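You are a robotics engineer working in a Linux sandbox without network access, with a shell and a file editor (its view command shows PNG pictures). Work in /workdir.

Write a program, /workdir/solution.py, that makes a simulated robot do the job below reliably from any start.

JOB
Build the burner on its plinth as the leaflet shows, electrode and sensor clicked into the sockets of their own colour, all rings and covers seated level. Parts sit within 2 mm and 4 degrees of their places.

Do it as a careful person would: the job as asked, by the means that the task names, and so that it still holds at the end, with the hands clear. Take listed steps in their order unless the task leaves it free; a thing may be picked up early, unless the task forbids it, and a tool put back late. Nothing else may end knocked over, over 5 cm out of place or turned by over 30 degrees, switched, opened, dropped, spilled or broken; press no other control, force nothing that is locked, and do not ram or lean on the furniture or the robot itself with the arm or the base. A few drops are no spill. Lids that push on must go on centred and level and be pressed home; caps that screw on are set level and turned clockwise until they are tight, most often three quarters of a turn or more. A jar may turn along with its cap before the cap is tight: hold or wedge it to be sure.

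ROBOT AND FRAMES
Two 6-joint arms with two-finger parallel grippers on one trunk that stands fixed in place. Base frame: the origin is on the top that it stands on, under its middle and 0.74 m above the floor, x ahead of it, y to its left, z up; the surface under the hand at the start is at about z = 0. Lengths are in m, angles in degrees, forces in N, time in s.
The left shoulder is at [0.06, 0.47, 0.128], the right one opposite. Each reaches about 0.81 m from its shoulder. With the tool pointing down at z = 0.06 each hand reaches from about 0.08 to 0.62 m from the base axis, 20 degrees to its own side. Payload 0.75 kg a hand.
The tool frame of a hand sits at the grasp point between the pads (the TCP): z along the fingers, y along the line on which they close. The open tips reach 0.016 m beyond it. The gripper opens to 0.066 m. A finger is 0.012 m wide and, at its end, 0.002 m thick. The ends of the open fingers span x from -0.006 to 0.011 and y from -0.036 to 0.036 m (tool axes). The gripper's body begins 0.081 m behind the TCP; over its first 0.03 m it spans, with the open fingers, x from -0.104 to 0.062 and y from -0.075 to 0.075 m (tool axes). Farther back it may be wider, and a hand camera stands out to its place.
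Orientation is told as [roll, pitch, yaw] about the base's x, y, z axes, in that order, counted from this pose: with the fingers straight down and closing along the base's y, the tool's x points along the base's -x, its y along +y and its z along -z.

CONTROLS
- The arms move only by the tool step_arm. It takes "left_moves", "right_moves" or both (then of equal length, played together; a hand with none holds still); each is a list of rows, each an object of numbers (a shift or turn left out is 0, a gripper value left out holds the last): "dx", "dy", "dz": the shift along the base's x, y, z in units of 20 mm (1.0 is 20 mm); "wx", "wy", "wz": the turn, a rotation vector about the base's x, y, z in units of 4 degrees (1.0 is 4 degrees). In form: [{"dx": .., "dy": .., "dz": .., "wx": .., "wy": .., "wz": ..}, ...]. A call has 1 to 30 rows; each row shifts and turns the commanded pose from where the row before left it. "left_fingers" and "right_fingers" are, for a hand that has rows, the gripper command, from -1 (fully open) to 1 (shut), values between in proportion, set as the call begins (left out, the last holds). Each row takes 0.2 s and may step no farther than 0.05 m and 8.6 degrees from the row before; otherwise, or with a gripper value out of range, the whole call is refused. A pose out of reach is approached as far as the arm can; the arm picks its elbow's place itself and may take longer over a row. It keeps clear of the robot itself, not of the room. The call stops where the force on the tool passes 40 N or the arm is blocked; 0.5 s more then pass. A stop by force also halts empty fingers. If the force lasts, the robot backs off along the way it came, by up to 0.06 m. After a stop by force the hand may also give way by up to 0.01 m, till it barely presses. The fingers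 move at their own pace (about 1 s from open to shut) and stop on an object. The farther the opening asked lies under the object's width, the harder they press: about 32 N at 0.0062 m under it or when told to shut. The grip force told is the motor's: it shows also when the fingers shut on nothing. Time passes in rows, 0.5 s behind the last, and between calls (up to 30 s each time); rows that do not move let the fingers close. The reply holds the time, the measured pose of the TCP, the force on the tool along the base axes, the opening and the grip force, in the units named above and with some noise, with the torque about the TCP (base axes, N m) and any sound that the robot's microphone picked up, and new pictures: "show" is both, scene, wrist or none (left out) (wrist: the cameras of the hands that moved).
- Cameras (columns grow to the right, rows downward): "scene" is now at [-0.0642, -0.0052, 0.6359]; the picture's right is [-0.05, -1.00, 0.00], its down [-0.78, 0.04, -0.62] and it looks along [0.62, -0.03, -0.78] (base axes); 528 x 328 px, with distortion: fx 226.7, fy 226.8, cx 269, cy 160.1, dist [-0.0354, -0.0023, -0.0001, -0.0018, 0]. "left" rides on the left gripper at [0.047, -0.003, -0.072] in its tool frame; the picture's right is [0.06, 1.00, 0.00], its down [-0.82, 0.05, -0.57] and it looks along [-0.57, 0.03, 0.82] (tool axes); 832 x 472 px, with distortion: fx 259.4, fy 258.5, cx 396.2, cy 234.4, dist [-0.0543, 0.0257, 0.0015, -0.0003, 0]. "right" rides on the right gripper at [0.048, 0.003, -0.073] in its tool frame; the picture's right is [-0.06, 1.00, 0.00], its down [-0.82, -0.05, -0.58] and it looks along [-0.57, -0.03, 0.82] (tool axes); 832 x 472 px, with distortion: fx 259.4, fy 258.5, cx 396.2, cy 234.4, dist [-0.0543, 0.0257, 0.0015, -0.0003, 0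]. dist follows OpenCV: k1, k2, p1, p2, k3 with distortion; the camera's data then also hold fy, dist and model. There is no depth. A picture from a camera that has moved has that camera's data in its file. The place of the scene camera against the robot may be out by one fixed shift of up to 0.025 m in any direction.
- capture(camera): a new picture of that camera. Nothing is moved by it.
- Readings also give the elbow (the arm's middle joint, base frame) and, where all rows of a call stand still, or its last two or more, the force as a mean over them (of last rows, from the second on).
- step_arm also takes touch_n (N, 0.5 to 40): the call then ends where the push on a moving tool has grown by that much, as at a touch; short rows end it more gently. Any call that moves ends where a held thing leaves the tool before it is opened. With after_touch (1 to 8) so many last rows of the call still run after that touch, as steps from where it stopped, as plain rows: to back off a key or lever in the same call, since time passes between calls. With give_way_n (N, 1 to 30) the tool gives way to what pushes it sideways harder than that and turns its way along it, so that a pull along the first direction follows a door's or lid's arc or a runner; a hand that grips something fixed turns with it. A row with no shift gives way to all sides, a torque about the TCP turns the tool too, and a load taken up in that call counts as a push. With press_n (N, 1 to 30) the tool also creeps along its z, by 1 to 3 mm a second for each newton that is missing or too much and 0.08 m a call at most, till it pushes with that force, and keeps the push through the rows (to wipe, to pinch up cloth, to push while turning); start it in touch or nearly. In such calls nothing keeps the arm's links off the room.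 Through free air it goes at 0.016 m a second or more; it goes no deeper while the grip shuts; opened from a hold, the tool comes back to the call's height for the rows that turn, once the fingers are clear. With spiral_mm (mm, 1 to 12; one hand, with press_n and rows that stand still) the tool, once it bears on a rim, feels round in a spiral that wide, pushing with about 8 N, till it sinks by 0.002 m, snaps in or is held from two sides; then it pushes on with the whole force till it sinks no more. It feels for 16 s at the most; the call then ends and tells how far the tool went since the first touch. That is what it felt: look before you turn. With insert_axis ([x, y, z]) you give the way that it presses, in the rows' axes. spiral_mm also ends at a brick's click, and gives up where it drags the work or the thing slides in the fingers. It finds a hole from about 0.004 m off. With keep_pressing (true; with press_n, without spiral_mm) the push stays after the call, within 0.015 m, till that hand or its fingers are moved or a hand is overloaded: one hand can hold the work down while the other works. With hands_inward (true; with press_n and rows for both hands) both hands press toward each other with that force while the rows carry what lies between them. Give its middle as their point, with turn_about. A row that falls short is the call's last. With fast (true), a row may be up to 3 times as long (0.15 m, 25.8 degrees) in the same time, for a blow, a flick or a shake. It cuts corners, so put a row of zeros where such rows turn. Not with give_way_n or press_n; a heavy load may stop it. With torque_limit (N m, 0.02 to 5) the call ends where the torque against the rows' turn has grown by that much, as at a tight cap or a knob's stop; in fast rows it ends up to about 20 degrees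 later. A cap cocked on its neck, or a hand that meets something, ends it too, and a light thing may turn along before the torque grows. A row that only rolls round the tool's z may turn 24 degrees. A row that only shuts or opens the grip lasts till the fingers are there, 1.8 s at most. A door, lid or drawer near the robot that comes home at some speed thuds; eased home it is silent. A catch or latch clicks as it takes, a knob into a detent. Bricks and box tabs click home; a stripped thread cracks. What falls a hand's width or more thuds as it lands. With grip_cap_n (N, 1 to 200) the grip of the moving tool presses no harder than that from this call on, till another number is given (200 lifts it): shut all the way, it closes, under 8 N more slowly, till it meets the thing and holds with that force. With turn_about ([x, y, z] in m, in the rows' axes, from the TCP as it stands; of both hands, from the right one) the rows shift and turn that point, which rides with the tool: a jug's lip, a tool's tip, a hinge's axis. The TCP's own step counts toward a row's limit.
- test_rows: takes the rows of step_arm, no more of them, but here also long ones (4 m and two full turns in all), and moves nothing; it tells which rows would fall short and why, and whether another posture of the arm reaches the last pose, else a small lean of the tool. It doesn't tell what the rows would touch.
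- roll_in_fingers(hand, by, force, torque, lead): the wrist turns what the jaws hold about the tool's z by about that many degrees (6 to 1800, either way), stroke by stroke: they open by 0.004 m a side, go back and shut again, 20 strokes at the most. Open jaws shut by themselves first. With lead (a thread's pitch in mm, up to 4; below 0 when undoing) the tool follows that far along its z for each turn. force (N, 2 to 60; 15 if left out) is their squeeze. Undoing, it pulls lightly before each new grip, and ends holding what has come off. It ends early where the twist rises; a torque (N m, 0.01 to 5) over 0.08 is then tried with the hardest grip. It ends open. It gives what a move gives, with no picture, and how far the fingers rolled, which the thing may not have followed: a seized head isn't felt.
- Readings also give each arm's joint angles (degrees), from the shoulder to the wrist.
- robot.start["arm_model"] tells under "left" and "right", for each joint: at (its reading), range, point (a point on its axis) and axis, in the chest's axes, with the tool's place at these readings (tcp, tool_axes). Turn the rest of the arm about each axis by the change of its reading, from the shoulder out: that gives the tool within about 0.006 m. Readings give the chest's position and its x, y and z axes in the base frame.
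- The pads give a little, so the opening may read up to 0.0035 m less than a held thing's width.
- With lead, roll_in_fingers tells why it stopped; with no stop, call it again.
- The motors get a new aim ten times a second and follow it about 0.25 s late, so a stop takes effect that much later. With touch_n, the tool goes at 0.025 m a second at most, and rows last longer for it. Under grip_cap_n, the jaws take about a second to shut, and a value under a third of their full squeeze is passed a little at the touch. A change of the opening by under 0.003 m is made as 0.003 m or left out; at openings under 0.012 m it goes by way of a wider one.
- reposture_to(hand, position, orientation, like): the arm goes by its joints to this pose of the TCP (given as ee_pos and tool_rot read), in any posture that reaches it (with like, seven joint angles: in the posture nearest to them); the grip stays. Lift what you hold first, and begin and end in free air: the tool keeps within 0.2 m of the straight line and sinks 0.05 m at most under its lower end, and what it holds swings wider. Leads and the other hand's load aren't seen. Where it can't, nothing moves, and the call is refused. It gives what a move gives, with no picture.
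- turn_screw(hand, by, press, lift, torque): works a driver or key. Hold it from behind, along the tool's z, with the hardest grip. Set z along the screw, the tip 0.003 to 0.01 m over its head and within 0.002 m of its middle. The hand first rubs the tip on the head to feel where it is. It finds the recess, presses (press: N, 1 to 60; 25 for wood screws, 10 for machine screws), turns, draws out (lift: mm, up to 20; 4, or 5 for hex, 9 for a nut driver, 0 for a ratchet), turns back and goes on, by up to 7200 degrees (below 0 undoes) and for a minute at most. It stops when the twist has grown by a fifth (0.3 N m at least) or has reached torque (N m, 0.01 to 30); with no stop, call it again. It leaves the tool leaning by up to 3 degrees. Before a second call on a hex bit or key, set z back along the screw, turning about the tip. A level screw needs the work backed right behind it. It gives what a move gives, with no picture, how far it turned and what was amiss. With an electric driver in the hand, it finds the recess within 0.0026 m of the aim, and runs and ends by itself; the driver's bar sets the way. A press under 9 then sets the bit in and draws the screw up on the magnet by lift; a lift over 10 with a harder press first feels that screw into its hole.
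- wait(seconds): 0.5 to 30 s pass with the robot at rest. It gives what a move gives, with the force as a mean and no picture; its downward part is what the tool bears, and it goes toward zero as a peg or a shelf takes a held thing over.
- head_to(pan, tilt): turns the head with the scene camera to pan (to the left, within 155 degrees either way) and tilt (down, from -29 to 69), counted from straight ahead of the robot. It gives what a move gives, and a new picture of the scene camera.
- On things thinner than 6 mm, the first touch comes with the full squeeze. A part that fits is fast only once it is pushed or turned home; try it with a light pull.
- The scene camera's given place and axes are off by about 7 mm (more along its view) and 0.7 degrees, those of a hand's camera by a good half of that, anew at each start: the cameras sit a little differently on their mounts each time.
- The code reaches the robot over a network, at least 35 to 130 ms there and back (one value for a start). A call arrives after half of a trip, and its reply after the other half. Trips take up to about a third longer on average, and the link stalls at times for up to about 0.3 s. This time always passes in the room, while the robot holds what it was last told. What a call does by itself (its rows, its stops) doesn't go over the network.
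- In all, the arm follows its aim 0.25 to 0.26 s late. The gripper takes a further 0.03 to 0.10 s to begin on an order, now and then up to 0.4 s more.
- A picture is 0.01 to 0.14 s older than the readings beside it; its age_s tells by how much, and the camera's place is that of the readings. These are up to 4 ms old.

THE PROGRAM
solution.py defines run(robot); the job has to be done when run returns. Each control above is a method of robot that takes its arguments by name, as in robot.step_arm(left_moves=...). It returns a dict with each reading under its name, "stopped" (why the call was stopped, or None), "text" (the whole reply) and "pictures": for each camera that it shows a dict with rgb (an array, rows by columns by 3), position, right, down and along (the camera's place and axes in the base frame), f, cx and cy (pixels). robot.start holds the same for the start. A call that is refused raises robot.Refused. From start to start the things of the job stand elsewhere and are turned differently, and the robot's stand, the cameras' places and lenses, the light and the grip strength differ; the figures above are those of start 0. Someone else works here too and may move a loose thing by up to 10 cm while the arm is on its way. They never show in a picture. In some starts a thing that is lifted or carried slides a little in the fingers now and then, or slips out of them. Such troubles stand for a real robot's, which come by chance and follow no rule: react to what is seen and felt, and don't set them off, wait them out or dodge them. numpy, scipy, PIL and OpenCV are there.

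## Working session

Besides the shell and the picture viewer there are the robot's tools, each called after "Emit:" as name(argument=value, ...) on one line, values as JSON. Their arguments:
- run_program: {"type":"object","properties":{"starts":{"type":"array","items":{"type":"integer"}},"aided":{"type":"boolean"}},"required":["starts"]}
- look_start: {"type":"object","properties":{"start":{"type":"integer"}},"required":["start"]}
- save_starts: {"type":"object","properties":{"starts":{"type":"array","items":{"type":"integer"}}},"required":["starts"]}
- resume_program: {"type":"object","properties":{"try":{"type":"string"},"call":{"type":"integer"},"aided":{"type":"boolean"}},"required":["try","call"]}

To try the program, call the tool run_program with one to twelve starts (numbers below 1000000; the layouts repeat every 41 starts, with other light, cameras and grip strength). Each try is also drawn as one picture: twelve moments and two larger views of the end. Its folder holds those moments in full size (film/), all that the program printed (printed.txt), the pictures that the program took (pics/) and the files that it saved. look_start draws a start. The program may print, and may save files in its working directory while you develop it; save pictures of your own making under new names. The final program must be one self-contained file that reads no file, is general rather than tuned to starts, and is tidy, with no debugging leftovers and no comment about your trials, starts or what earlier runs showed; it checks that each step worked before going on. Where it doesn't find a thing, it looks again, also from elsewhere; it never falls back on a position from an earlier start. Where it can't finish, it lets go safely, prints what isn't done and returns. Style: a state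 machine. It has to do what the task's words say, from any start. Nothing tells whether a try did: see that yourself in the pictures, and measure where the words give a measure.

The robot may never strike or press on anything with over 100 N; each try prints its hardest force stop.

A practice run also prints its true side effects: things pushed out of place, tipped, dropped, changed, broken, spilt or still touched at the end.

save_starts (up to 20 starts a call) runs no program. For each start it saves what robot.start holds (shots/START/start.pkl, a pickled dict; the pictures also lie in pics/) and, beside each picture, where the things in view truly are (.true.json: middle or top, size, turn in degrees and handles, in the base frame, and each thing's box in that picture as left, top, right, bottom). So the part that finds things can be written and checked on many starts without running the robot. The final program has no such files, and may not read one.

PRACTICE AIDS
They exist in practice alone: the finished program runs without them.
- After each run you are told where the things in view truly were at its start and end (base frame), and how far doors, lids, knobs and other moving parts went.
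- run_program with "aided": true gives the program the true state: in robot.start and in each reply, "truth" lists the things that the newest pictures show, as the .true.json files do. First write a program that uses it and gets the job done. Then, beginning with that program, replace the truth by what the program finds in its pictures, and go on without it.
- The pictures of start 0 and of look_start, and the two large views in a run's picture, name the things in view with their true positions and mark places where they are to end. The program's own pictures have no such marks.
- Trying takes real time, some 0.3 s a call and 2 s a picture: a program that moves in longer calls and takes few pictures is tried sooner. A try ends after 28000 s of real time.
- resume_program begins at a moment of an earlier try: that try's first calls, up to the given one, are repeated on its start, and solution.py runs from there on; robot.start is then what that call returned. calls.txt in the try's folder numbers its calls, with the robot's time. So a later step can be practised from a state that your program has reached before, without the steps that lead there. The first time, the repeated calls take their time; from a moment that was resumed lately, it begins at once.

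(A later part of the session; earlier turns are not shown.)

Emit:
run_program(starts=[143,184,225,55,57,58,62,64,66,67,68,70])

```text
start 143: the program ran to its end; ended at 1087 s after 643 calls; force stops 0; side effects: none; picture: runs/027_start143/film.png
truly, at the start (base frame, m): burner plinth middle [0.373, -0.021, 0.023], turned 7.0 degrees; mixing tube middle [0.225, 0.082, 0.013], turned -179.0 degrees; spoked burner head middle [0.41, 0.2, 0.023], turned -50.0 degrees; brass flame ring middle [0.294, 0.423, 0.016], turned 170.0 degrees; black cover ring middle [0.39, -0.275, 0.019], turned 109.0 degrees; small brass crown middle [0.234, -0.39, 0.022], turned -163.0 degrees; small black cover middle [0.159, -0.236, 0.008], turned 168.0 degrees; spark electrode middle [0.435, -0.385, 0.036], turned -90.0 degrees; flame sensor middle [0.375, -0.385, 0.036], turned -90.0 degrees; burner parts board middle [0.34, -0.3, 0.012], turned -90.0 degrees; burner leaflet middle [0.605, -0.02, 0.133], turned -90.0 degrees; burner ring board middle [0.34, 0.26, 0.006], turned -90.0 degrees; teal t-shirt middle [0.246, -0.648, 0.022], its own corners (two of the hem, then the upper outer ends) [[0.269, -0.698, 0.003], [0.24, -0.644, 0.002], [0.307, -0.615, 0.001], [0.131, -0.692, 0.001]], the middle of its top edge [0.21, -0.603, 0.002], 22% lying open
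truly, at the end (base frame, m): burner plinth middle [0.373, -0.021, 0.023], turned 7.0 degrees; mixing tube middle [0.225, 0.082, 0.013], turned -179.0 degrees; spoked burner head middle [0.41, 0.2, 0.023], turned -50.0 degrees; brass flame ring middle [0.294, 0.423, 0.016], turned 170.0 degrees; black cover ring middle [0.39, -0.275, 0.019], turned 109.0 degrees; small brass crown middle [0.234, -0.39, 0.022], turned -163.0 degrees; small black cover middle [0.159, -0.236, 0.008], turned 168.0 degrees; spark electrode middle [0.341, -0.025, 0.056], turned -54.0 degrees; flame sensor middle [0.369, 0.011, 0.056], turned -71.0 degrees; burner parts board middle [0.34, -0.3, 0.012], turned -90.0 degrees; burner ring board middle [0.34, 0.26, 0.006], turned -90.0 degrees; teal t-shirt middle [0.246, -0.648, 0.022], its own corners (two of the hem, then the upper outer ends) [[0.269, -0.698, 0.003], [0.24, -0.644, 0.002], [0.307, -0.615, 0.001], [0.131, -0.692, 0.001]], the middle of its top edge [0.21, -0.602, 0.002], 22% lying open
mixing tube: the fingers do not get round it
mixing tube: it is not where it was seen
mixing tube: it is not where it was seen
mixing tube: it is not where it was seen
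mixing tube: it is not where it was seen
mixing tube: it is not where it was seen
mixing tube: it is not where it was seen
mixing tube: it was moved
mixing tube: it is not where it was seen
mixing tube: it is not where it was seen
mixing tube: it was moved
Not done: mixing tube, spoked head, brass ring, black ring, brass crown, black cover

start 184: the program ran to its end; ended at 886 s after 612 calls; force stops 0; side effects: none; picture: runs/027_start184/film.png
truly, at the start (base frame, m): burner plinth middle [0.373, -0.021, 0.023], turned 7.0 degrees; mixing tube middle [0.225, 0.082, 0.013], turned -179.0 degrees; spoked burner head middle [0.41, 0.2, 0.023], turned -50.0 degrees; brass flame ring middle [0.294, 0.423, 0.016], turned 170.0 degrees; black cover ring middle [0.39, -0.275, 0.019], turned 109.0 degrees; small brass crown middle [0.234, -0.39, 0.022], turned -163.0 degrees; small black cover middle [0.159, -0.236, 0.008], turned 168.0 degrees; spark electrode middle [0.435, -0.385, 0.036], turned -90.0 degrees; flame sensor middle [0.375, -0.385, 0.036], turned -90.0 degrees; burner parts board middle [0.34, -0.3, 0.012], turned -90.0 degrees; burner leaflet middle [0.605, -0.02, 0.133], turned -90.0 degrees; burner ring board middle [0.34, 0.26, 0.006], turned -90.0 degrees; teal t-shirt middle [0.246, -0.648, 0.022], its own corners (two of the hem, then the upper outer ends) [[0.269, -0.698, 0.003], [0.24, -0.644, 0.002], [0.307, -0.615, 0.001], [0.131, -0.692, 0.001]], the middle of its top edge [0.21, -0.603, 0.002], 22% lying open
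truly, at the end (base frame, m): burner plinth middle [0.373, -0.021, 0.023], turned 7.0 degrees; mixing tube middle [0.374, -0.021, 0.05], turned 36.0 degrees; spoked burner head middle [0.373, -0.022, 0.05], turned 6.0 degrees; brass flame ring middle [0.373, -0.021, 0.062], turned 54.0 degrees; black cover ring middle [0.373, -0.022, 0.07], turned 125.0 degrees; small brass crown middle [0.373, -0.021, 0.065], turned -142.0 degrees; small black cover middle [0.373, -0.022, 0.076], turned -150.0 degrees; spark electrode middle [0.341, -0.025, 0.056], turned -53.0 degrees; flame sensor middle [0.37, 0.011, 0.056], turned -39.0 degrees; burner parts board middle [0.34, -0.3, 0.012], turned -90.0 degrees; burner ring board middle [0.34, 0.26, 0.006], turned -90.0 degrees; teal t-shirt middle [0.246, -0.648, 0.022], its own corners (two of the hem, then the upper outer ends) [[0.269, -0.698, 0.003], [0.24, -0.644, 0.002], [0.307, -0.615, 0.001], [0.131, -0.692, 0.001]], the middle of its top edge [0.21, -0.603, 0.002], 22% lying open
mixing tube: the fingers do not get round it
The burner is built.

start 225: the program ran to its end; ended at 871 s after 655 calls; force stops 0; side effects: none; picture: runs/027_start225/film.png
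truly, at the start (base frame, m): burner plinth middle [0.373, -0.021, 0.023], turned 7.0 degrees; mixing tube middle [0.225, 0.082, 0.013], turned -180.0 degrees; spoked burner head middle [0.41, 0.2, 0.023], turned -50.0 degrees; brass flame ring middle [0.294, 0.423, 0.016], turned 170.0 degrees; black cover ring middle [0.39, -0.275, 0.019], turned 109.0 degrees; small brass crown middle [0.234, -0.39, 0.022], turned -163.0 degrees; small black cover middle [0.159, -0.236, 0.008], turned 168.0 degrees; spark electrode middle [0.435, -0.385, 0.036], turned -90.0 degrees; flame sensor middle [0.375, -0.385, 0.036], turned -90.0 degrees; burner parts board middle [0.34, -0.3, 0.012], turned -90.0 degrees; burner ring board middle [0.34, 0.26, 0.006], turned -90.0 degrees; teal t-shirt middle [0.245, -0.648, 0.022], its own corners (two of the hem, then the upper outer ends) [[0.268, -0.699, 0.003], [0.239, -0.644, 0.002], [0.307, -0.616, 0.001], [0.13, -0.692, 0.001]], the middle of its top edge [0.21, -0.603, 0.002], 22% lying open
truly, at the end (base frame, m): burner plinth middle [0.374, -0.021, 0.023], turned 7.0 degrees; mixing tube middle [0.374, -0.021, 0.05], turned 31.0 degrees; spoked burner head middle [0.374, -0.022, 0.05], turned 6.0 degrees; brass flame ring middle [0.374, -0.022, 0.062], turned 61.0 degrees; black cover ring middle [0.374, -0.021, 0.07], turned 109.0 degrees; small brass crown middle [0.374, -0.021, 0.065], turned -151.0 degrees; small black cover middle [0.374, -0.022, 0.076], turned -156.0 degrees; spark electrode middle [0.341, -0.025, 0.056], turned -57.0 degrees; flame sensor middle [0.37, 0.011, 0.056], turned -61.0 degrees; burner parts board middle [0.34, -0.3, 0.012], turned -90.0 degrees; burner ring board middle [0.34,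 0.26, 0.006], turned -90.0 degrees; teal t-shirt middle [0.245, -0.648, 0.022], its own corners (two of the hem, then the upper outer ends) [[0.268, -0.699, 0.003], [0.239, -0.644, 0.002], [0.307, -0.616, 0.001], [0.13, -0.692, 0.001]], the middle of its top edge [0.21, -0.603, 0.002], 22% lying open
brass ring: it does not go home
black cover: it does not go home
The burner is built.

start 55: the program ran to its end; ended at 827 s after 617 calls; force stops 0; side effects: none; picture: runs/027_start55/film.png
truly, at the start (base frame, m): burner plinth middle [0.3, -0.12, 0.023], turned -90.0 degrees; mixing tube middle [0.147, -0.18, 0.017], turned -159.0 degrees; spoked burner head middle [0.351, 0.097, 0.023], turned -158.0 degrees; brass flame ring middle [0.285, 0.321, 0.018], turned 127.0 degrees; black cover ring middle [0.382, -0.337, 0.019], turned -2.0 degrees; small brass crown middle [0.208, -0.49, 0.022], turned -57.0 degrees; small black cover middle [0.198, -0.337, 0.02], turned 24.0 degrees; spark electrode middle [0.435, -0.485, 0.036], turned -90.0 degrees; flame sensor middle [0.375, -0.485, 0.036], turned -90.0 degrees; burner parts board middle [0.34, -0.4, 0.012], turned -90.0 degrees; burner ring board middle [0.31, 0.167, 0.006], turned -94.0 degrees; burner leaflet middle [0.616, -0.138, 0.133], turned -89.0 degrees
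truly, at the end (base frame, m): burner plinth middle [0.3, -0.12, 0.023], turned -90.0 degrees; mixing tube middle [0.3, -0.12, 0.05], turned -170.0 degrees; spoked burner head middle [0.301, -0.119, 0.05], turned -90.0 degrees; brass flame ring middle [0.301, -0.119, 0.062], turned -37.0 degrees; black cover ring middle [0.3, -0.119, 0.07], turned 44.0 degrees; small brass crown middle [0.3, -0.119, 0.065], turned -9.0 degrees; small black cover middle [0.299, -0.12, 0.076], turned 43.0 degrees; flame sensor middle [0.333, -0.12, 0.056], turned -19.0 degrees; burner parts board middle [0.34, -0.4, 0.012], turned -90.0 degrees; burner ring board middle [0.31, 0.167, 0.006], turned -94.0 degrees; teal t-shirt middle [0.246, -0.748, 0.022], its own corners (two of the hem, then the upper outer ends) [[0.269, -0.798, 0.003], [0.24, -0.744, 0.002], [0.307, -0.715, 0.001], [0.131, -0.792, 0.001]], the middle of its top edge [0.21, -0.703, 0.002], 22% lying open
brass ring: the fingers do not get round it
brass ring: it does not go home
brass crown: it is not between the fingers
The burner is built.

start 57: the program ran to its end; ended at 1049 s after 606 calls; force stops 1, the hardest at 40 N; side effects: none; picture: runs/027_start57/film.png
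truly, at the start (base frame, m): burner plinth middle [0.3, -0.02, 0.023], turned -90.0 degrees; mixing tube middle [0.19, 0.149, 0.029], turned 44.0 degrees; spoked burner head middle [0.339, 0.233, 0.023], turned 86.0 degrees; brass flame ring middle [0.265, 0.405, 0.019], turned -51.0 degrees; black cover ring middle [0.345, -0.476, 0.014], turned -93.0 degrees; small brass crown middle [0.399, -0.297, 0.022], turned 14.0 degrees; small black cover middle [0.275, -0.191, 0.02], turned -97.0 degrees; spark electrode middle [0.414, -0.392, 0.036], turned -93.0 degrees; flame sensor middle [0.354, -0.389, 0.036], turned -93.0 degrees; burner parts board middle [0.323, -0.303, 0.012], turned -93.0 degrees; burner ring board middle [0.33, 0.259, 0.006], turned -91.0 degrees; burner leaflet middle [0.613, -0.144, 0.133], turned -89.0 degrees; teal t-shirt middle [0.246, -0.648, 0.022], its own corners (two of the hem, then the upper outer ends) [[0.269, -0.698, 0.003], [0.24, -0.644, 0.002], [0.307, -0.615, 0.001], [0.131, -0.692, 0.001]], the middle of its top edge [0.21, -0.603, 0.002], 22% lying open
truly, at the end (base frame, m): burner plinth middle [0.3, -0.02, 0.023], turned -90.0 degrees; mixing tube middle [0.19, 0.149, 0.029], turned 44.0 degrees; spoked burner head middle [0.339, 0.233, 0.023], turned 86.0 degrees; brass flame ring middle [0.265, 0.405, 0.019], turned -51.0 degrees; black cover ring middle [0.345, -0.476, 0.014], turned -93.0 degrees; small brass crown middle [0.399, -0.297, 0.022], turned 14.0 degrees; small black cover middle [0.275, -0.191, 0.02], turned -97.0 degrees; spark electrode middle [0.3, 0.013, 0.056], turned -21.0 degrees; flame sensor middle [0.335, 0.001, 0.036], turned 28.0 degrees; burner parts board middle [0.323, -0.303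, 0.012], turned -93.0 degrees; burner ring board middle [0.33, 0.259, 0.006], turned -91.0 degrees; teal t-shirt middle [0.246, -0.648, 0.022], its own corners (two of the hem, then the upper outer ends) [[0.269, -0.698, 0.003], [0.24, -0.644, 0.002], [0.307, -0.615, 0.001], [0.131, -0.692, 0.001]], the middle of its top edge [0.21, -0.603, 0.002], 22% lying open
flame sensor: it is not on its seat
flame sensor: it is not where it was seen
flame sensor: it is not where it was seen
flame sensor: it is not where it was seen
flame sensor: it is not where it was seen
flame sensor: it is not where it was seen
flame sensor: it is not where it was seen
flame sensor: it is not where it was seen
flame sensor: it is not where it was seen
flame sensor: the fingers do not get round it
flame sensor: it was moved
Not done: flame sensor, mixing tube, spoked head, brass ring, black ring, brass crown, black cover, latching both pins

start 58: the program ran to its end; ended at 748 s after 597 calls; force stops 0; side effects: none; picture: runs/027_start58/film.png
truly, at the start (base frame, m): burner plinth middle [0.239, -0.027, 0.023], turned -173.0 degrees; mixing tube middle [0.155, 0.135, 0.017], turned -22.0 degrees; spoked burner head middle [0.316, 0.195, 0.023], turned -158.0 degrees; brass flame ring middle [0.296, 0.363, 0.019], turned 95.0 degrees; black cover ring middle [0.391, -0.244, 0.019], turned -149.0 degrees; small brass crown middle [0.18, -0.368, 0.019], turned -162.0 degrees; small black cover middle [0.167, -0.252, 0.01], turned 47.0 degrees; spark electrode middle [0.435, -0.385, 0.036], turned -90.0 degrees; flame sensor middle [0.375, -0.385, 0.036], turned -90.0 degrees; burner ring board middle [0.34, 0.26, 0.006], turned -90.0 degrees; burner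 parts board middle [0.34, -0.3, 0.012], turned -90.0 degrees
truly, at the end (base frame, m): burner plinth middle [0.239, -0.027, 0.023], turned -173.0 degrees; spoked burner head middle [0.239, -0.027, 0.05], turned -173.0 degrees; brass flame ring middle [0.239, -0.026, 0.062], turned 59.0 degrees; black cover ring middle [0.239, -0.027, 0.07], turned -115.0 degrees; small brass crown middle [0.239, -0.027, 0.065], turned 107.0 degrees; small black cover middle [0.24, -0.027, 0.076], turned -62.0 degrees; spark electrode middle [0.271, -0.023, 0.056], turned -48.0 degrees; flame sensor middle [0.243, -0.059, 0.056], turned -51.0 degrees; burner ring board middle [0.34, 0.26, 0.006], turned -90.0 degrees; burner parts board middle [0.34, -0.3, 0.012], turned -90.0 degrees; burner leaflet middle [0.61, -0.017, 0.133], turned -89.0 degrees
brass crown: the arm was stopped on its way
setting up: the arm was stopped on its way
The burner is built.

start 62: the program ran to its end; ended at 657 s after 522 calls; force stops 0; side effects: none; picture: runs/027_start62/film.png
truly, at the start (base frame, m): burner plinth middle [0.305, -0.009, 0.023], turned -96.0 degrees; mixing tube middle [0.159, 0.136, 0.017], turned 138.0 degrees; spoked burner head middle [0.375, 0.216, 0.023], turned 155.0 degrees; brass flame ring middle [0.324, 0.394, 0.019], turned 27.0 degrees; black cover ring middle [0.405, -0.24, 0.019], turned -90.0 degrees; small brass crown middle [0.304, -0.352, 0.022], turned 54.0 degrees; small black cover middle [0.295, -0.193, 0.02], turned -179.0 degrees; spark electrode middle [0.435, -0.385, 0.036], turned -90.0 degrees; flame sensor middle [0.375, -0.385, 0.036], turned -90.0 degrees; burner parts board middle [0.34, -0.3, 0.012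], turned -90.0 degrees; burner ring board middle [0.34, 0.26, 0.006], turned -90.0 degrees; burner leaflet middle [0.616, -0.014, 0.133], turned -90.0 degrees; teal t-shirt middle [0.245, -0.648, 0.022], its own corners (two of the hem, then the upper outer ends) [[0.268, -0.699, 0.003], [0.239, -0.644, 0.002], [0.307, -0.616, 0.001], [0.13, -0.692, 0.001]], the middle of its top edge [0.21, -0.603, 0.002], 22% lying open
truly, at the end (base frame, m): burner plinth middle [0.305, -0.009, 0.023], turned -96.0 degrees; mixing tube middle [0.305, -0.008, 0.05], turned -168.0 degrees; spoked burner head middle [0.306, -0.009, 0.05], turned -96.0 degrees; brass flame ring middle [0.306, -0.009, 0.062], turned -30.0 degrees; black cover ring middle [0.305, -0.009, 0.07], turned -49.0 degrees; small brass crown middle [0.305, -0.009, 0.065], turned 73.0 degrees; small black cover middle [0.306, -0.009, 0.076], turned -165.0 degrees; spark electrode middle [0.308, 0.024, 0.056], turned -36.0 degrees; flame sensor middle [0.337, -0.012, 0.056], turned -51.0 degrees; burner parts board middle [0.34, -0.3, 0.012], turned -90.0 degrees; burner ring board middle [0.34, 0.26, 0.006], turned -90.0 degrees; teal t-shirt middle [0.245, -0.648, 0.022], its own corners (two of the hem, then the upper outer ends) [[0.268, -0.699, 0.003], [0.239, -0.644, 0.002], [0.307, -0.616, 0.001], [0.13, -0.692, 0.001]], the middle of its top edge [0.21, -0.603, 0.002], 22% lying open
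The burner is built.

start 64: the program ran to its end; ended at 746 s after 593 calls; force stops 0; side effects: none; picture: runs/027_start64/film.png
truly, at the start (base frame, m): burner plinth middle [0.3, -0.119, 0.023], turned -92.0 degrees; mixing tube middle [0.156, -0.064, 0.017], turned 77.0 degrees; spoked burner head middle [0.369, 0.123, 0.023], turned -52.0 degrees; brass flame ring middle [0.332, 0.298, 0.019], turned -83.0 degrees; black cover ring middle [0.405, -0.34, 0.019], turned -90.0 degrees; small brass crown middle [0.317, -0.48, 0.022], turned -138.0 degrees; small black cover middle [0.281, -0.266, 0.02], turned 172.0 degrees; spark electrode middle [0.435, -0.485, 0.036], turned -90.0 degrees; flame sensor middle [0.375, -0.485, 0.036], turned -90.0 degrees; burner parts board middle [0.34, -0.4, 0.012], turned -90.0 degrees; burner ring board middle [0.301, 0.185, 0.006], turned -92.0 degrees; burner leaflet middle [0.616, -0.154, 0.133], turned -92.0 degrees
truly, at the end (base frame, m): burner plinth middle [0.3, -0.12, 0.023], turned -92.0 degrees; spoked burner head middle [0.3, -0.12, 0.05], turned -92.0 degrees; brass flame ring middle [0.3, -0.12, 0.062], turned -44.0 degrees; black cover ring middle [0.3, -0.12, 0.07], turned -63.0 degrees; small brass crown middle [0.3, -0.12, 0.065], turned -109.0 degrees; small black cover middle [0.3, -0.119, 0.076], turned 169.0 degrees; spark electrode middle [0.302, -0.087, 0.056], turned -37.0 degrees; flame sensor middle [0.333, -0.121, 0.056], turned -38.0 degrees; burner parts board middle [0.34, -0.4, 0.012], turned -90.0 degrees; burner ring board middle [0.301, 0.185, 0.006], turned -92.0 degrees; teal t-shirt middle [0.245, -0.748, 0.022], its own corners (two of the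 hem, then the upper outer ends) [[0.268, -0.799, 0.003], [0.239, -0.744, 0.002], [0.307, -0.716, 0.001], [0.13, -0.792, 0.001]], the middle of its top edge [0.21, -0.703, 0.002], 22% lying open
black ring: the arm was stopped on its way
The burner is built.

start 66: the program ran to its end; ended at 689 s after 548 calls; force stops 0; side effects: none; picture: runs/027_start66/film.png
truly, at the start (base frame, m): burner plinth middle [0.32, -0.021, 0.023], turned 84.0 degrees; mixing tube middle [0.169, 0.033, 0.017], turned 23.0 degrees; spoked burner head middle [0.354, 0.199, 0.023], turned 16.0 degrees; brass flame ring middle [0.343, 0.389, 0.019], turned 22.0 degrees; black cover ring middle [0.405, -0.24, 0.019], turned -90.0 degrees; small brass crown middle [0.239, -0.315, 0.022], turned -4.0 degrees; small black cover middle [0.149, -0.267, 0.008], turned 40.0 degrees; spark electrode middle [0.435, -0.385, 0.036], turned -90.0 degrees; flame sensor middle [0.375, -0.385, 0.036], turned -90.0 degrees; burner parts board middle [0.34, -0.3, 0.012], turned -90.0 degrees; burner ring board middle [0.312, 0.272, 0.006], turned -89.0 degrees; teal t-shirt middle [0.245, -0.648, 0.022], its own corners (two of the hem, then the upper outer ends) [[0.268, -0.699, 0.003], [0.239, -0.644, 0.002], [0.307, -0.616, 0.001], [0.13, -0.692, 0.001]], the middle of its top edge [0.21, -0.603, 0.002], 22% lying open
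truly, at the end (base frame, m): burner plinth middle [0.32, -0.021, 0.023], turned 84.0 degrees; mixing tube middle [0.32, -0.021, 0.05], turned 105.0 degrees; spoked burner head middle [0.32, -0.022, 0.05], turned 84.0 degrees; brass flame ring middle [0.32, -0.021, 0.062], turned -3.0 degrees; black cover ring middle [0.32, -0.022, 0.07], turned -65.0 degrees; small brass crown middle [0.32, -0.021, 0.065], turned -9.0 degrees; small black cover middle [0.32, -0.02, 0.076], turned 47.0 degrees; spark electrode middle [0.317, -0.053, 0.056], turned -44.0 degrees; flame sensor middle [0.288, -0.018, 0.056], turned -85.0 degrees; burner parts board middle [0.34, -0.3, 0.012], turned -90.0 degrees; burner ring board middle [0.312, 0.272, 0.006], turned -89.0 degrees; teal t-shirt middle [0.245, -0.648, 0.022], its own corners (two of the hem, then the upper outer ends) [[0.268, -0.699, 0.003], [0.239, -0.644, 0.002], [0.307, -0.616, 0.001], [0.13, -0.692, 0.001]], the middle of its top edge [0.21, -0.603, 0.002], 22% lying open
spark electrode: it does not go home
The burner is built.

start 67: the program ran to its end; ended at 711 s after 528 calls; force stops 0; side effects: none; picture: runs/027_start67/film.png
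truly, at the start (base frame, m): burner plinth middle [0.305, -0.005, 0.023], turned -87.0 degrees; mixing tube middle [0.157, 0.1, 0.017], turned -107.0 degrees; spoked burner head middle [0.449, 0.309, 0.023], turned -4.0 degrees; brass flame ring middle [0.271, 0.371, 0.019], turned -35.0 degrees; black cover ring middle [0.312, -0.237, 0.019], turned 66.0 degrees; small brass crown middle [0.287, -0.387, 0.022], turned 141.0 degrees; small black cover middle [0.173, -0.216, 0.01], turned 16.0 degrees; spark electrode middle [0.435, -0.385, 0.036], turned -90.0 degrees; flame sensor middle [0.375, -0.385, 0.036], turned -90.0 degrees; burner parts board middle [0.34, -0.3, 0.012], turned -90.0 degrees; burner ring board middle [0.34, 0.26, 0.006], turned -90.0 degrees; burner leaflet middle [0.613, -0.058, 0.133], turned -88.0 degrees
truly, at the end (base frame, m): burner plinth middle [0.305, -0.005, 0.023], turned -87.0 degrees; mixing tube middle [0.305, -0.005, 0.05], turned -65.0 degrees; spoked burner head middle [0.305, -0.005, 0.05], turned -88.0 degrees; brass flame ring middle [0.305, -0.006, 0.062], turned -90.0 degrees; black cover ring middle [0.305, -0.005, 0.07], turned 106.0 degrees; small brass crown middle [0.305, -0.005, 0.065], turned 152.0 degrees; small black cover middle [0.305, -0.005, 0.076], turned -104.0 degrees; spark electrode middle [0.303, 0.027, 0.056], turned -16.0 degrees; flame sensor middle [0.337, -0.003, 0.056], turned -42.0 degrees; burner parts board middle [0.34, -0.3, 0.012], turned -90.0 degrees; burner ring board middle [0.34, 0.26, 0.006], turned -90.0 degrees; teal t-shirt middle [0.246, -0.648, 0.022], its own corners (two of the hem, then the upper outer ends) [[0.269, -0.698, 0.003], [0.24, -0.644, 0.002], [0.307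, -0.615, 0.001], [0.131, -0.692, 0.001]], the middle of its top edge [0.21, -0.603, 0.002], 22% lying open
The burner is built.

start 68: the program ran to its end; ended at 683 s after 499 calls; force stops 0; side effects: none; picture: runs/027_start68/film.png
truly, at the start (base frame, m): burner plinth middle [0.353, -0.025, 0.023], turned -98.0 degrees; mixing tube middle [0.171, -0.025, 0.017], turned 102.0 degrees; spoked burner head middle [0.401, 0.181, 0.023], turned -17.0 degrees; brass flame ring middle [0.291, 0.363, 0.019], turned -177.0 degrees; black cover ring middle [0.406, -0.26, 0.019], turned 82.0 degrees; small brass crown middle [0.269, -0.326, 0.022], turned 171.0 degrees; small black cover middle [0.149, -0.271, 0.008], turned 97.0 degrees; spark electrode middle [0.435, -0.385, 0.036], turned -90.0 degrees; flame sensor middle [0.375, -0.385, 0.036], turned -90.0 degrees; burner parts board middle [0.34, -0.3, 0.012], turned -90.0 degrees; burner ring board middle [0.34, 0.26, 0.006], turned -90.0 degrees; burner leaflet middle [0.611, -0.026, 0.133], turned -89.0 degrees
truly, at the end (base frame, m): burner plinth middle [0.353, -0.025, 0.023], turned -98.0 degrees; mixing tube middle [0.353, -0.025, 0.05], turned 27.0 degrees; spoked burner head middle [0.353, -0.025, 0.05], turned -98.0 degrees; brass flame ring middle [0.353, -0.025, 0.062], turned 120.0 degrees; black cover ring middle [0.353, -0.025, 0.07], turned 131.0 degrees; small brass crown middle [0.353, -0.024, 0.065], turned -177.0 degrees; small black cover middle [0.353, -0.024, 0.076], turned 109.0 degrees; spark electrode middle [0.358, 0.007, 0.056], turned -34.0 degrees; flame sensor middle [0.386, -0.03, 0.056], turned -71.0 degrees; burner parts board middle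 [0.34, -0.3, 0.012], turned -90.0 degrees; burner ring board middle [0.34, 0.26, 0.006], turned -90.0 degrees; teal t-shirt middle [0.246, -0.648, 0.022], its own corners (two of the hem, then the upper outer ends) [[0.269, -0.698, 0.003], [0.24, -0.644, 0.002], [0.307, -0.615, 0.001], [0.131, -0.692, 0.001]], the middle of its top edge [0.21, -0.603, 0.002], 22% lying open
The burner is built.

start 70: the program ran to its end; ended at 707 s after 523 calls; force stops 0; side effects: none; picture: runs/027_start70/film.png
truly, at the start (base frame, m): burner plinth middle [0.219, -0.023, 0.023], turned 86.0 degrees; mixing tube middle [0.212, 0.155, 0.029], turned -36.0 degrees; spoked burner head middle [0.433, 0.319, 0.023], turned -142.0 degrees; brass flame ring middle [0.261, 0.398, 0.019], turned 105.0 degrees; black cover ring middle [0.405, -0.284, 0.019], turned -91.0 degrees; small brass crown middle [0.2, -0.401, 0.022], turned 28.0 degrees; small black cover middle [0.16, -0.242, 0.008], turned -147.0 degrees; spark electrode middle [0.435, -0.385, 0.036], turned -90.0 degrees; flame sensor middle [0.375, -0.385, 0.036], turned -90.0 degrees; burner parts board middle [0.34, -0.3, 0.012], turned -90.0 degrees; burner leaflet middle [0.618, -0.015, 0.133], turned -90.0 degrees; burner ring board middle [0.33, 0.264, 0.006], turned -86.0 degrees
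truly, at the end (base frame, m): burner plinth middle [0.219, -0.023, 0.023], turned 86.0 degrees; mixing tube middle [0.219, -0.023, 0.05], turned -19.0 degrees; spoked burner head middle [0.219, -0.022, 0.05], turned 86.0 degrees; brass flame ring middle [0.219, -0.022, 0.062], turned 82.0 degrees; black cover ring middle [0.219, -0.023, 0.07], turned -52.0 degrees; small brass crown middle [0.218, -0.023, 0.065], turned 65.0 degrees; small black cover middle [0.219, -0.024, 0.076], turned -121.0 degrees; spark electrode middle [0.217, -0.055, 0.056], turned -38.0 degrees; flame sensor middle [0.187, -0.021, 0.056], turned -15.0 degrees; burner parts board middle [0.34, -0.3, 0.012], turned -90.0 degrees; burner ring board middle [0.33, 0.264, 0.006], turned -86.0 degrees; teal t-shirt middle [0.246, -0.648, 0.022], its own corners (two of the hem, then the upper outer ends) [[0.269, -0.698, 0.003], [0.24, -0.644, 0.002], [0.307, -0.615, 0.001], [0.131, -0.692, 0.001]], the middle of its top edge [0.21, -0.603, 0.002], 22% lying open
flame sensor: it is not on its seat
The burner is built.
```

```bash
cd /workdir && cp -r src src_v27 && wc -l src/*.py && ls runs | tail -30 && cat nt.sh
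```

```text
   94 src/a_math.py
   94 src/b_shape.py
   60 src/c_parts.py
  265 src/d_view.py
  341 src/e_arm.py
  173 src/f_bench.py
  119 src/g_part.py
  165 src/h_table.py
   99 src/i_plan.py
  403 src/j_job.py
 1813 total
025_start102
025_start41
025_start42
025_start43
025_start44
025_start46
025_start47
025_start48
025_start50
025_start51
025_start53
025_start61
026_start46
026_start48
026_start51
026_start56
026_start61
026_start65
027_start143
027_start184
027_start225
027_start55
027_start57
027_start58
027_start62
027_start64
027_start66
027_start67
027_start68
027_start70
#!/bin/bash
# nt.sh run start first last [regex]
awk -v a=$3 -v b=$4 '$1+0>=a && $1+0<=b && $0 !~ /^ /' runs/$(printf %03d $1)_start$2/notes.txt | grep -E "${5:-.}" | grep -vE "${6:-^$}" | sed -E 's/ +/ /g; s/\[ /[/g; s/ \]/]/g' | cut -c1-${W:-210}
```

```bash
cd /workdir && cat src/j_job.py
```

```text
# ---------------------------------------------------------------- the job

class Hold:
    """A part in a hand: its frame in the tool's, as last measured, and as it was taken or has slid since."""

    def __init__(self, arm, part, grip):
        self.arm, self.part, self.taken_from = arm, part, part.frame
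        pad = pose(PAD)
        miss = gap(inverse(arm.tool()) @ part.frame @ grip @ pad, pad)
        not_centred_by_fingers = miss * (1, 0, 1, 0, 1, 0)
        frame = nudged(pad, not_centred_by_fingers) @ inverse(grip @ pad)
        middle = carry(frame, UP * part.grip_point[2]) - PAD
        swung_into_line = turn(UP * middle[0] / middle[1]) if part.by_wall else None
        self.frame = self.gripped = pose(PAD, swung_into_line) @ pose(-PAD) @ frame

    def holds(self):
        return -4 * MM < self.arm.opening - self.part.width < 3 * MM

    def check(self):
        if not self.holds():
            raise Trouble('it is not between the fingers')

    def place(self):
        return self.arm.tool() @ self.frame

    def tool_for(self, frame):
        return frame @ inverse(self.frame)

    def slips(self):
        """The frames that it may have come to by sliding, swivelling, tipping or swinging between the fingers."""
        closing, down = np.array([0.0, 1, 0]), -UP @ self.arm.tool()[:3, :3]
        across = np.cross(closing, down)
        tips, swings, offsets = (range(-8, 9, 2), range(-4, 5, 2), [0]) if self.part.by_wall else ([0], [0], range(-3, 4))
        turns = np.array(list(itertools.product(tips, range(-15, 16, 3), swings))) @ (across, closing, down) * DEG
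        shifts = np.array(list(itertools.product(offsets, range(-5, 11)))) @ (across, down) * MM
        return around(pose(PAD), shifts, turns) @ pose(-PAD) @ self.gripped

    def measure(self, view):
        """Measure how it sits in the fingers."""
        self.check()
        views, shape = [view.seen_from(self.arm.tool(view.joints))], self.part.shape
        spread = np.array((0.6, 0.6, 0.6, 2, 2, 2) if self.part.by_wall else (0.6, 0.3, 0.6, 0.7, 2, 0.7)) * np.repeat((MM, DEG), 3)
        seen, slid = fit(shape, self.gripped, views, spread), best_fit(shape, self.slips(), views, spread, 5)
        trace('hold', round(seen.match, 2), seen.count, fmt(gap(seen.frame, self.gripped)), 'slid', round(slid.match, 2), fmt(gap(slid.frame, self.gripped)))
        if slid.match > seen.match + 0.08:
            seen, self.gripped = slid, slid.frame
        self.frame = seen.frame
        trace_draw(views, shape, seen.frame)


class Job:
    """The state machine: each state is a method that returns the next one, or raises Trouble."""

    MOST_SETBACKS = 10
    MARGINS = (12 * MM, 0.0)

    def __init__(self, robot):
        self.robot = robot
        self.bench = Bench(robot)
        self.table = Table(self.bench)
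        self.calibrated = False
        self.part = self.arm = self.hold = None
        self.plinth = self.seat = None
        self.setbacks = 0

    def run(self):
        state = self.calibrate
        while state:
            trace('==', state.__name__, self.part and self.part.name)
            try:
                state = state()
            except (Trouble, self.robot.Refused) as trouble:
                following = self.once_more(trouble, self.survey if self.calibrated else self.calibrate)
                state = {self.give_up: self.finish, self.finish: None}.get(state, following)
        missing = [part.name for part in self.table.parts if not part.placed]
        if self.bench.ear.latched < len(SOCKETS):
            missing.append('latching both pins')
        print('Not done: ' + ', '.join(missing) if missing else 'The burner is built.')

    def once_more(self, trouble, state):
        """Count a setback, and go on with that state unless there have been too many."""
        trace('SETBACK', trouble)
        print(f'{self.part.name if self.part else "setting up"}: {trouble}')
        self.setbacks += 1
        return state if self.setbacks <= self.MOST_SETBACKS else self.give_up

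    # ---- finding things

    def calibrate(self):
        self.bench.calibrate()
        self.table.assign_sockets()
        self.calibrated = True
        return self.survey

    def survey(self):
        """Find the plinth and, unless a part is in hand, all that is still loose."""
        bench, table = self.bench, self.table
        if self.hold and not self.hold.holds():
            self.hold = None
        if self.hold and bench.ear.latched > len(table.set_pins()):
            return self.release
        views = []
        for arm in sorted(bench.arms, key=lambda arm: arm is not self.arm):
            bench.park(arm)
        for arm in bench.arms:
            if not (self.hold and arm is self.arm):
                views += bench.survey(arm, 0.03 * (self.setbacks % 3 - (self.setbacks > 0)))
        table.find_plinth(views)
        if self.hold:
            return self.bring
        table.find_fixtures(views)
        table.search_all(views)
        return self.choose

    def choose(self):
        self.plinth = self.bench.plinth
        if self.bench.ear.latched < len(self.table.set_pins()):
            return self.latch
        part = self.part = self.table.next_part()
        if part is None:
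            return self.finish
        if part.frame is None:
            part.not_at.clear()
            raise Trouble('it was not found')
        self.arm = plan_grasps(self.table, part)[0][0]
        self.seat = pose(part.seat)
        on_seat = np.linalg.norm(self.offset(part.frame)[:3]) < 4 * MM
        return self.verify if on_seat else self.inspect

    def inspect(self):
        """Measure from close by how the part lies."""
        part, table = self.part, self.table
        place = part.middle()
        part.not_at.append(place)
        views = table.cluttered(self.bench.look_round(self.arm, place))
        seen = part.examine(place, table.floors(part, place), views, 9 * MM)
        trace('inspect', round(seen.match, 2), seen.tint, (part.middle(seen.frame) - place) / MM, seen.frame[:3, 3], round(tilt_of(seen.frame) / DEG, 1))
        trace_draw(views, part.shape, seen.frame)
        if seen.match < part.least_match - 0.01 * self.setbacks:
            raise Trouble('it is not where it was seen')
        part.frame = seen.frame
        part.not_at.pop()
        return self.grasp

    # ---- taking a part

    def pick_grasp(self, part, plans):
        """The best of the plans that the robot can get to, trying one arm before the other."""
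        for arm, margin in itertools.product(sorted(self.bench.arms, key=lambda arm: arm is not plans[0][0]), self.MARGINS):
            for _, grip, opening in [plan for plan in plans if plan[0] is arm][:25]:
                self.bench.make_way(arm)
                goal = part.frame @ grip
                above = part.backed_off(goal)
                if arm.allows(shifted(above, UP * 0.04), above, goal, margin=margin):
                    self.arm = arm
                    return arm, grip, opening
        raise Trouble('it is out of reach')

    def grasp(self):
        part = self.part
        arm, grip, opening = self.pick_grasp(part, plan_grasps(self.table, part))
        above = part.backed_off(part.frame @ grip)
        arm.swing(shifted(above, UP * 0.04), **arm.fingers(opening))
        views = [arm.look()]
        arm.glide(above, 6 * MM)
        views = self.table.cluttered(views + [arm.look()])
        seen = part.follow(views)
        last = fit(part.shape, seen.frame, views[1:], [0.3 * MM] * 3 + [0.3 * DEG] * 3, FINE)
        trace('last look', round(seen.match, 2), round(last.match, 2), np.round(tint_of(part.round_shape, seen.frame, views), 2), fmt(gap(seen.frame, part.frame)))
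        trace_draw(views, part.shape, seen.frame)
        if seen.match < 0.22 or last.match < 0.15:
            raise Trouble('it was moved')
        part.frame = seen.frame
        self.reach_round(part.frame @ grip, part.backed_off(part.frame @ grip), max(1.8 * MM, 0.08 * part.shape.height))
        hold = Hold(arm, part, grip)
        arm.grip(0)
        if not hold.holds():
            arm.grip(opening)
            arm.glide(above)
            hold.check()
        self.hold, part.carried = hold, True
        return self.lift

    def reach_round(self, goal, above, depth_slack=1.8 * MM):
        """Bring the open fingers down round the part; if they end too far off, draw back and aim anew."""
        arm, miss = self.arm, np.zeros(3)
        for _ in range(4):
            arm.glide(shifted(above, miss), 6 * MM)
            arm.glide(shifted(goal, miss + UP * MM), 5 * MM)
            if arm.tool()[2, 3] < goal[2, 3] + 6 * MM:
                arm.hover(np.eye(4), goal[2, 3])
            error = gap(goal, arm.tool())
            trace('reach', fmt(error))
            if np.linalg.norm(error[:2]) < 2 * MM and abs(error[2]) < depth_slack:
                return
            miss = miss + 0.7 * error[:3].clip(-3 * MM, 3 * MM)
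        arm.glide(above, 6 * MM)
        raise Trouble('the fingers do not get round it')

    def lift(self):
        arm = self.arm
        start = arm.tool()
        arm.glide(shifted(start, UP * 0.015), 4 * MM, in_touch=True)
        self.hold.check()
        arm.glide(shifted(start, UP * (self.table.travel_height() - self.part.frame[2, 3])))
        self.hold.measure(arm.look())
        return self.bring

    # ---- setting it in its place

    def target(self, height):
        """The part's pose straight over its seat, with its foot at that height."""
        return self.plinth @ shifted(self.seat, UP * (height - self.seat[2, 3]))

    def offset(self, frame):
        """A pose of the part against its seat, in the plinth's axes."""
        return gap(inverse(self.plinth) @ frame, self.seat)

    def measure_plinth(self, views, place):
        """Measure the plinth in these pictures, in which the part is at that place."""
        views = [view.behind((self.part.shape, place), (self.table.burner(), self.plinth)) for view in views]
        seen = best_fit(self.table.core(), around(self.plinth, grid(5 * MM, MM)), views, [3 * MM, 3 * MM, MM] + [0.5 * DEG] * 3, 2)
        trace('plinth', round(seen.match, 2), seen.count, fmt(gap(seen.frame, self.plinth)))
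        trace_draw(views, self.table.core(), seen.frame, self.seat[:3, 3])
        if seen.match < 0.25:
            raise Trouble('the plinth was moved')
        self.plinth = seen.frame
        self.bench.plinth = level_pose(*seen.frame[:2, 3], 0, yaw_of(seen.frame))

    def look_at_both(self):
        view = self.arm.look()
        self.hold.measure(view.behind((self.table.burner(), self.plinth)))
        self.measure_plinth([view], self.hold.place())

    def bring(self):
        arm, part, hold = self.arm, self.part, self.hold
        self.bench.make_way(arm)
        self.plinth = self.bench.plinth
        for margin, self.seat in itertools.product(self.MARGINS, plan_seats(self.table, part, arm, hold.frame)[:60:3]):
            above = hold.tool_for(self.target(self.table.travel_height()))
            if arm.allows(above, hold.tool_for(self.target(part.seat[2])), margin=margin):
                arm.swing(above)
                part.maybe_on_seat = True
                self.look_at_both()
                return self.align
        raise Trouble('its place is out of reach')

    def steer(self, height):
        self.arm.steer(self.target(height), self.hold.frame, (1.2 if self.part.shape is HEAD else 6) * DEG)

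    def align(self):
        """Come down to just over the part's place, and centre it there."""
        arm, part, hold = self.arm, self.part, self.hold
        entering = arm.solve(hold.tool_for(self.target(part.entry)), arm.joints)[0]
        for height in (30 * MM, 17 * MM):
            arm.glide(arm.tool(arm.dipped(hold.frame, part.clear + height, entering)), 6 * MM)
        arm.hover(hold.frame, self.target(part.clear + 6 * MM)[2, 3])
        arm.ease_shoulder()
        self.look_at_both()
        for _ in range(2):
            self.steer(part.entry)
            expected = self.offset(hold.place())
            self.look_at_both()
            if np.linalg.norm((self.offset(hold.place()) - expected)[:2]) < 0.6 * MM:
                break
        trace('aligned', fmt(self.offset(hold.place())))
        return self.insert

    def insert(self):
        """Lower the part onto its seat, stirring it where it hangs on the way."""
        arm, part, hold = self.arm, self.part, self.hold
        if part.shape is HEAD:
            arm.slide(self.target(part.entry), hold.frame, self.target(part.seat[2])[2, 3])
            trace('dipped', fmt(self.offset(hold.place())), arm.force)
        gave_way = True
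        for _ in range(4):
            arm.sink(hold.frame, self.target(part.seat[2] - 3 * MM)[2, 3])
            trace('sunk', fmt(self.offset(hold.place())))
            if part.shape is not PIN:
                self.look_at_both()
                trace('in', fmt(self.offset(hold.place())))
            if part.is_down(self.offset(hold.place()), 0.8 * MM):
                return self.centre
            if not gave_way:
                break
            gave_way = arm.stir()
        return self.withdraw

    def centre(self):
        """Centre a ring or a cover within its play."""
        offset = self.offset(self.hold.place())
        if self.part.loose and np.hypot(*offset[:2]) > 0.8 * MM:
            self.arm.ease_shoulder()
            self.steer(self.part.seat[2] + offset[2])
        return self.release

    def withdraw(self):
        """The part did not go home: lift it off for another try."""
        arm = self.arm
        arm.relax()
        arm.glide(shifted(arm.tool(), UP * (self.part.clear + 0.02 - self.hold.place()[2, 3])), 4 * MM, in_touch=True)
        self.look_at_both()
        return self.once_more('it does not go home', self.align)

    def let_go(self):
        arm = self.arm
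        arm.relax()
        trace('relaxed', fmt(self.offset(self.hold.place())), arm.force)
        arm.grip(Room(self.table, self.part).openings(arm.tool()[None], self.part.width)[0][0])
        trace('let go', fmt(self.offset(self.hold.place())), arm.force)
        self.hold = None
        arm.rise(8 * MM)
        arm.glide(self.part.backed_off(arm.tool()), 6 * MM)

    def release(self):
        self.let_go()
        return self.verify

    def verify(self):
        """Measure where the part has come to sit; if that is not good enough, it is taken again."""
        part, seat = self.part, self.plinth @ self.seat
        views = self.bench.look_round(self.arm, part.middle(seat))
        self.measure_plinth(views, seat)
        views = [view.behind((self.table.burner(), self.plinth)) for view in views]
        jolts = around(self.plinth @ self.seat, grid(3 * MM, 1.5 * MM, 3 * MM, 1.5 * MM), grid(6 * DEG, 3 * DEG))
        seen = part.confirm(best_fit(part.shape, jolts, views, [2 * MM] * 3 + [3 * DEG] * 3).frame, views, [MM] * 3 + [DEG] * 3, FINE)
        offset = self.offset(seen.frame)
        level = fit(part.shape, self.plinth @ shifted(self.seat, offset[:3]), views, [MM] * 3 + [0.2 * DEG] * 3)
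        aside = np.hypot(*self.offset(level.frame)[:2])
        trace('verify', round(seen.match, 2), seen.tint, fmt(offset), 'level', round(level.match, 2), self.offset(level.frame)[:3] / MM)
        trace_draw(views, part.shape, seen.frame)
        part.frame = seen.frame
        if seen.match < 0.25:
            part.maybe_on_seat = False
            raise Trouble('it is not on its seat')
        only_stood_up = not np.allclose(self.seat[:3, 3], part.seat)
        if only_stood_up:
            return self.grasp
        if part.shape is not PIN and not (part.is_down(offset) and aside < (1.5 + 0.1 * self.setbacks) * MM):
            return self.once_more('it does not sit well', self.grasp)
        part.placed = True
        if part.shape is not PIN:
            self.setbacks = 0
        return self.choose

    def latch(self):
        """Press the pins in the sockets, the newest first, till all are heard to be latched."""
        pins = self.table.set_pins()
        for pin in reversed(pins):
            if self.bench.ear.latched < len(pins):
                self.click(pin)
        if self.bench.ear.latched >= len(pins):
            self.setbacks = 0
            return self.choose
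        if self.part is not pins[-1]:
            raise Trouble('a pin has come unlatched')
        self.part.placed = False
        return self.once_more('it does not click', self.inspect)

    def click(self, pin):
        """Take a pin by its tip, bear on its shoulder and press till its latch is heard."""
        ear, latched = self.bench.ear, self.bench.ear.latched
        pin.frame = self.plinth @ pose(pin.seat + UP * 1.3 * MM)
        arm, grip, opening = self.pick_grasp(pin, plan_presses(self.table, pin))
        goal = pin.frame @ grip
        arm.swing(shifted(goal, UP * 0.04), **arm.fingers(opening))
        self.reach_round(goal, shifted(goal, UP * 0.02))
        arm.ease_shoulder()
        arm.steer(goal, np.eye(4), 6 * DEG)
        arm.grip(0)
        for _ in range(12):
            if ear.latched > latched or arm.force[2] > 30:
                break
            arm.press(3.5)
            trace('pressed', fmt(gap(arm.tool(), goal)), arm.force)
        arm.relax()
        arm.grip(opening)
        arm.rise(0.02)

    # ---- ending

    def give_up(self):
        """Put a part that is still in hand back where it was taken."""
        arm, hold = self.arm, self.hold
        if hold and hold.holds():
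            self.bench.park(arm)
            for height in (self.table.travel_height(), 0.04, 0.025):
                arm.swing(hold.tool_for(shifted(hold.taken_from, UP * height)))
            arm.hover(hold.frame, hold.taken_from[2, 3] + 0.015)
            arm.steer(shifted(hold.taken_from, UP * 5 * MM), hold.frame, 6 * DEG)
            arm.dip(hold.frame, hold.taken_from[2, 3] - 2 * MM)
            self.let_go()
        return self.finish

    def finish(self):
        for arm in sorted(self.bench.arms, key=lambda arm: arm is not self.arm):
            self.bench.park(arm)


def run(robot):
    Job(robot).run()
```

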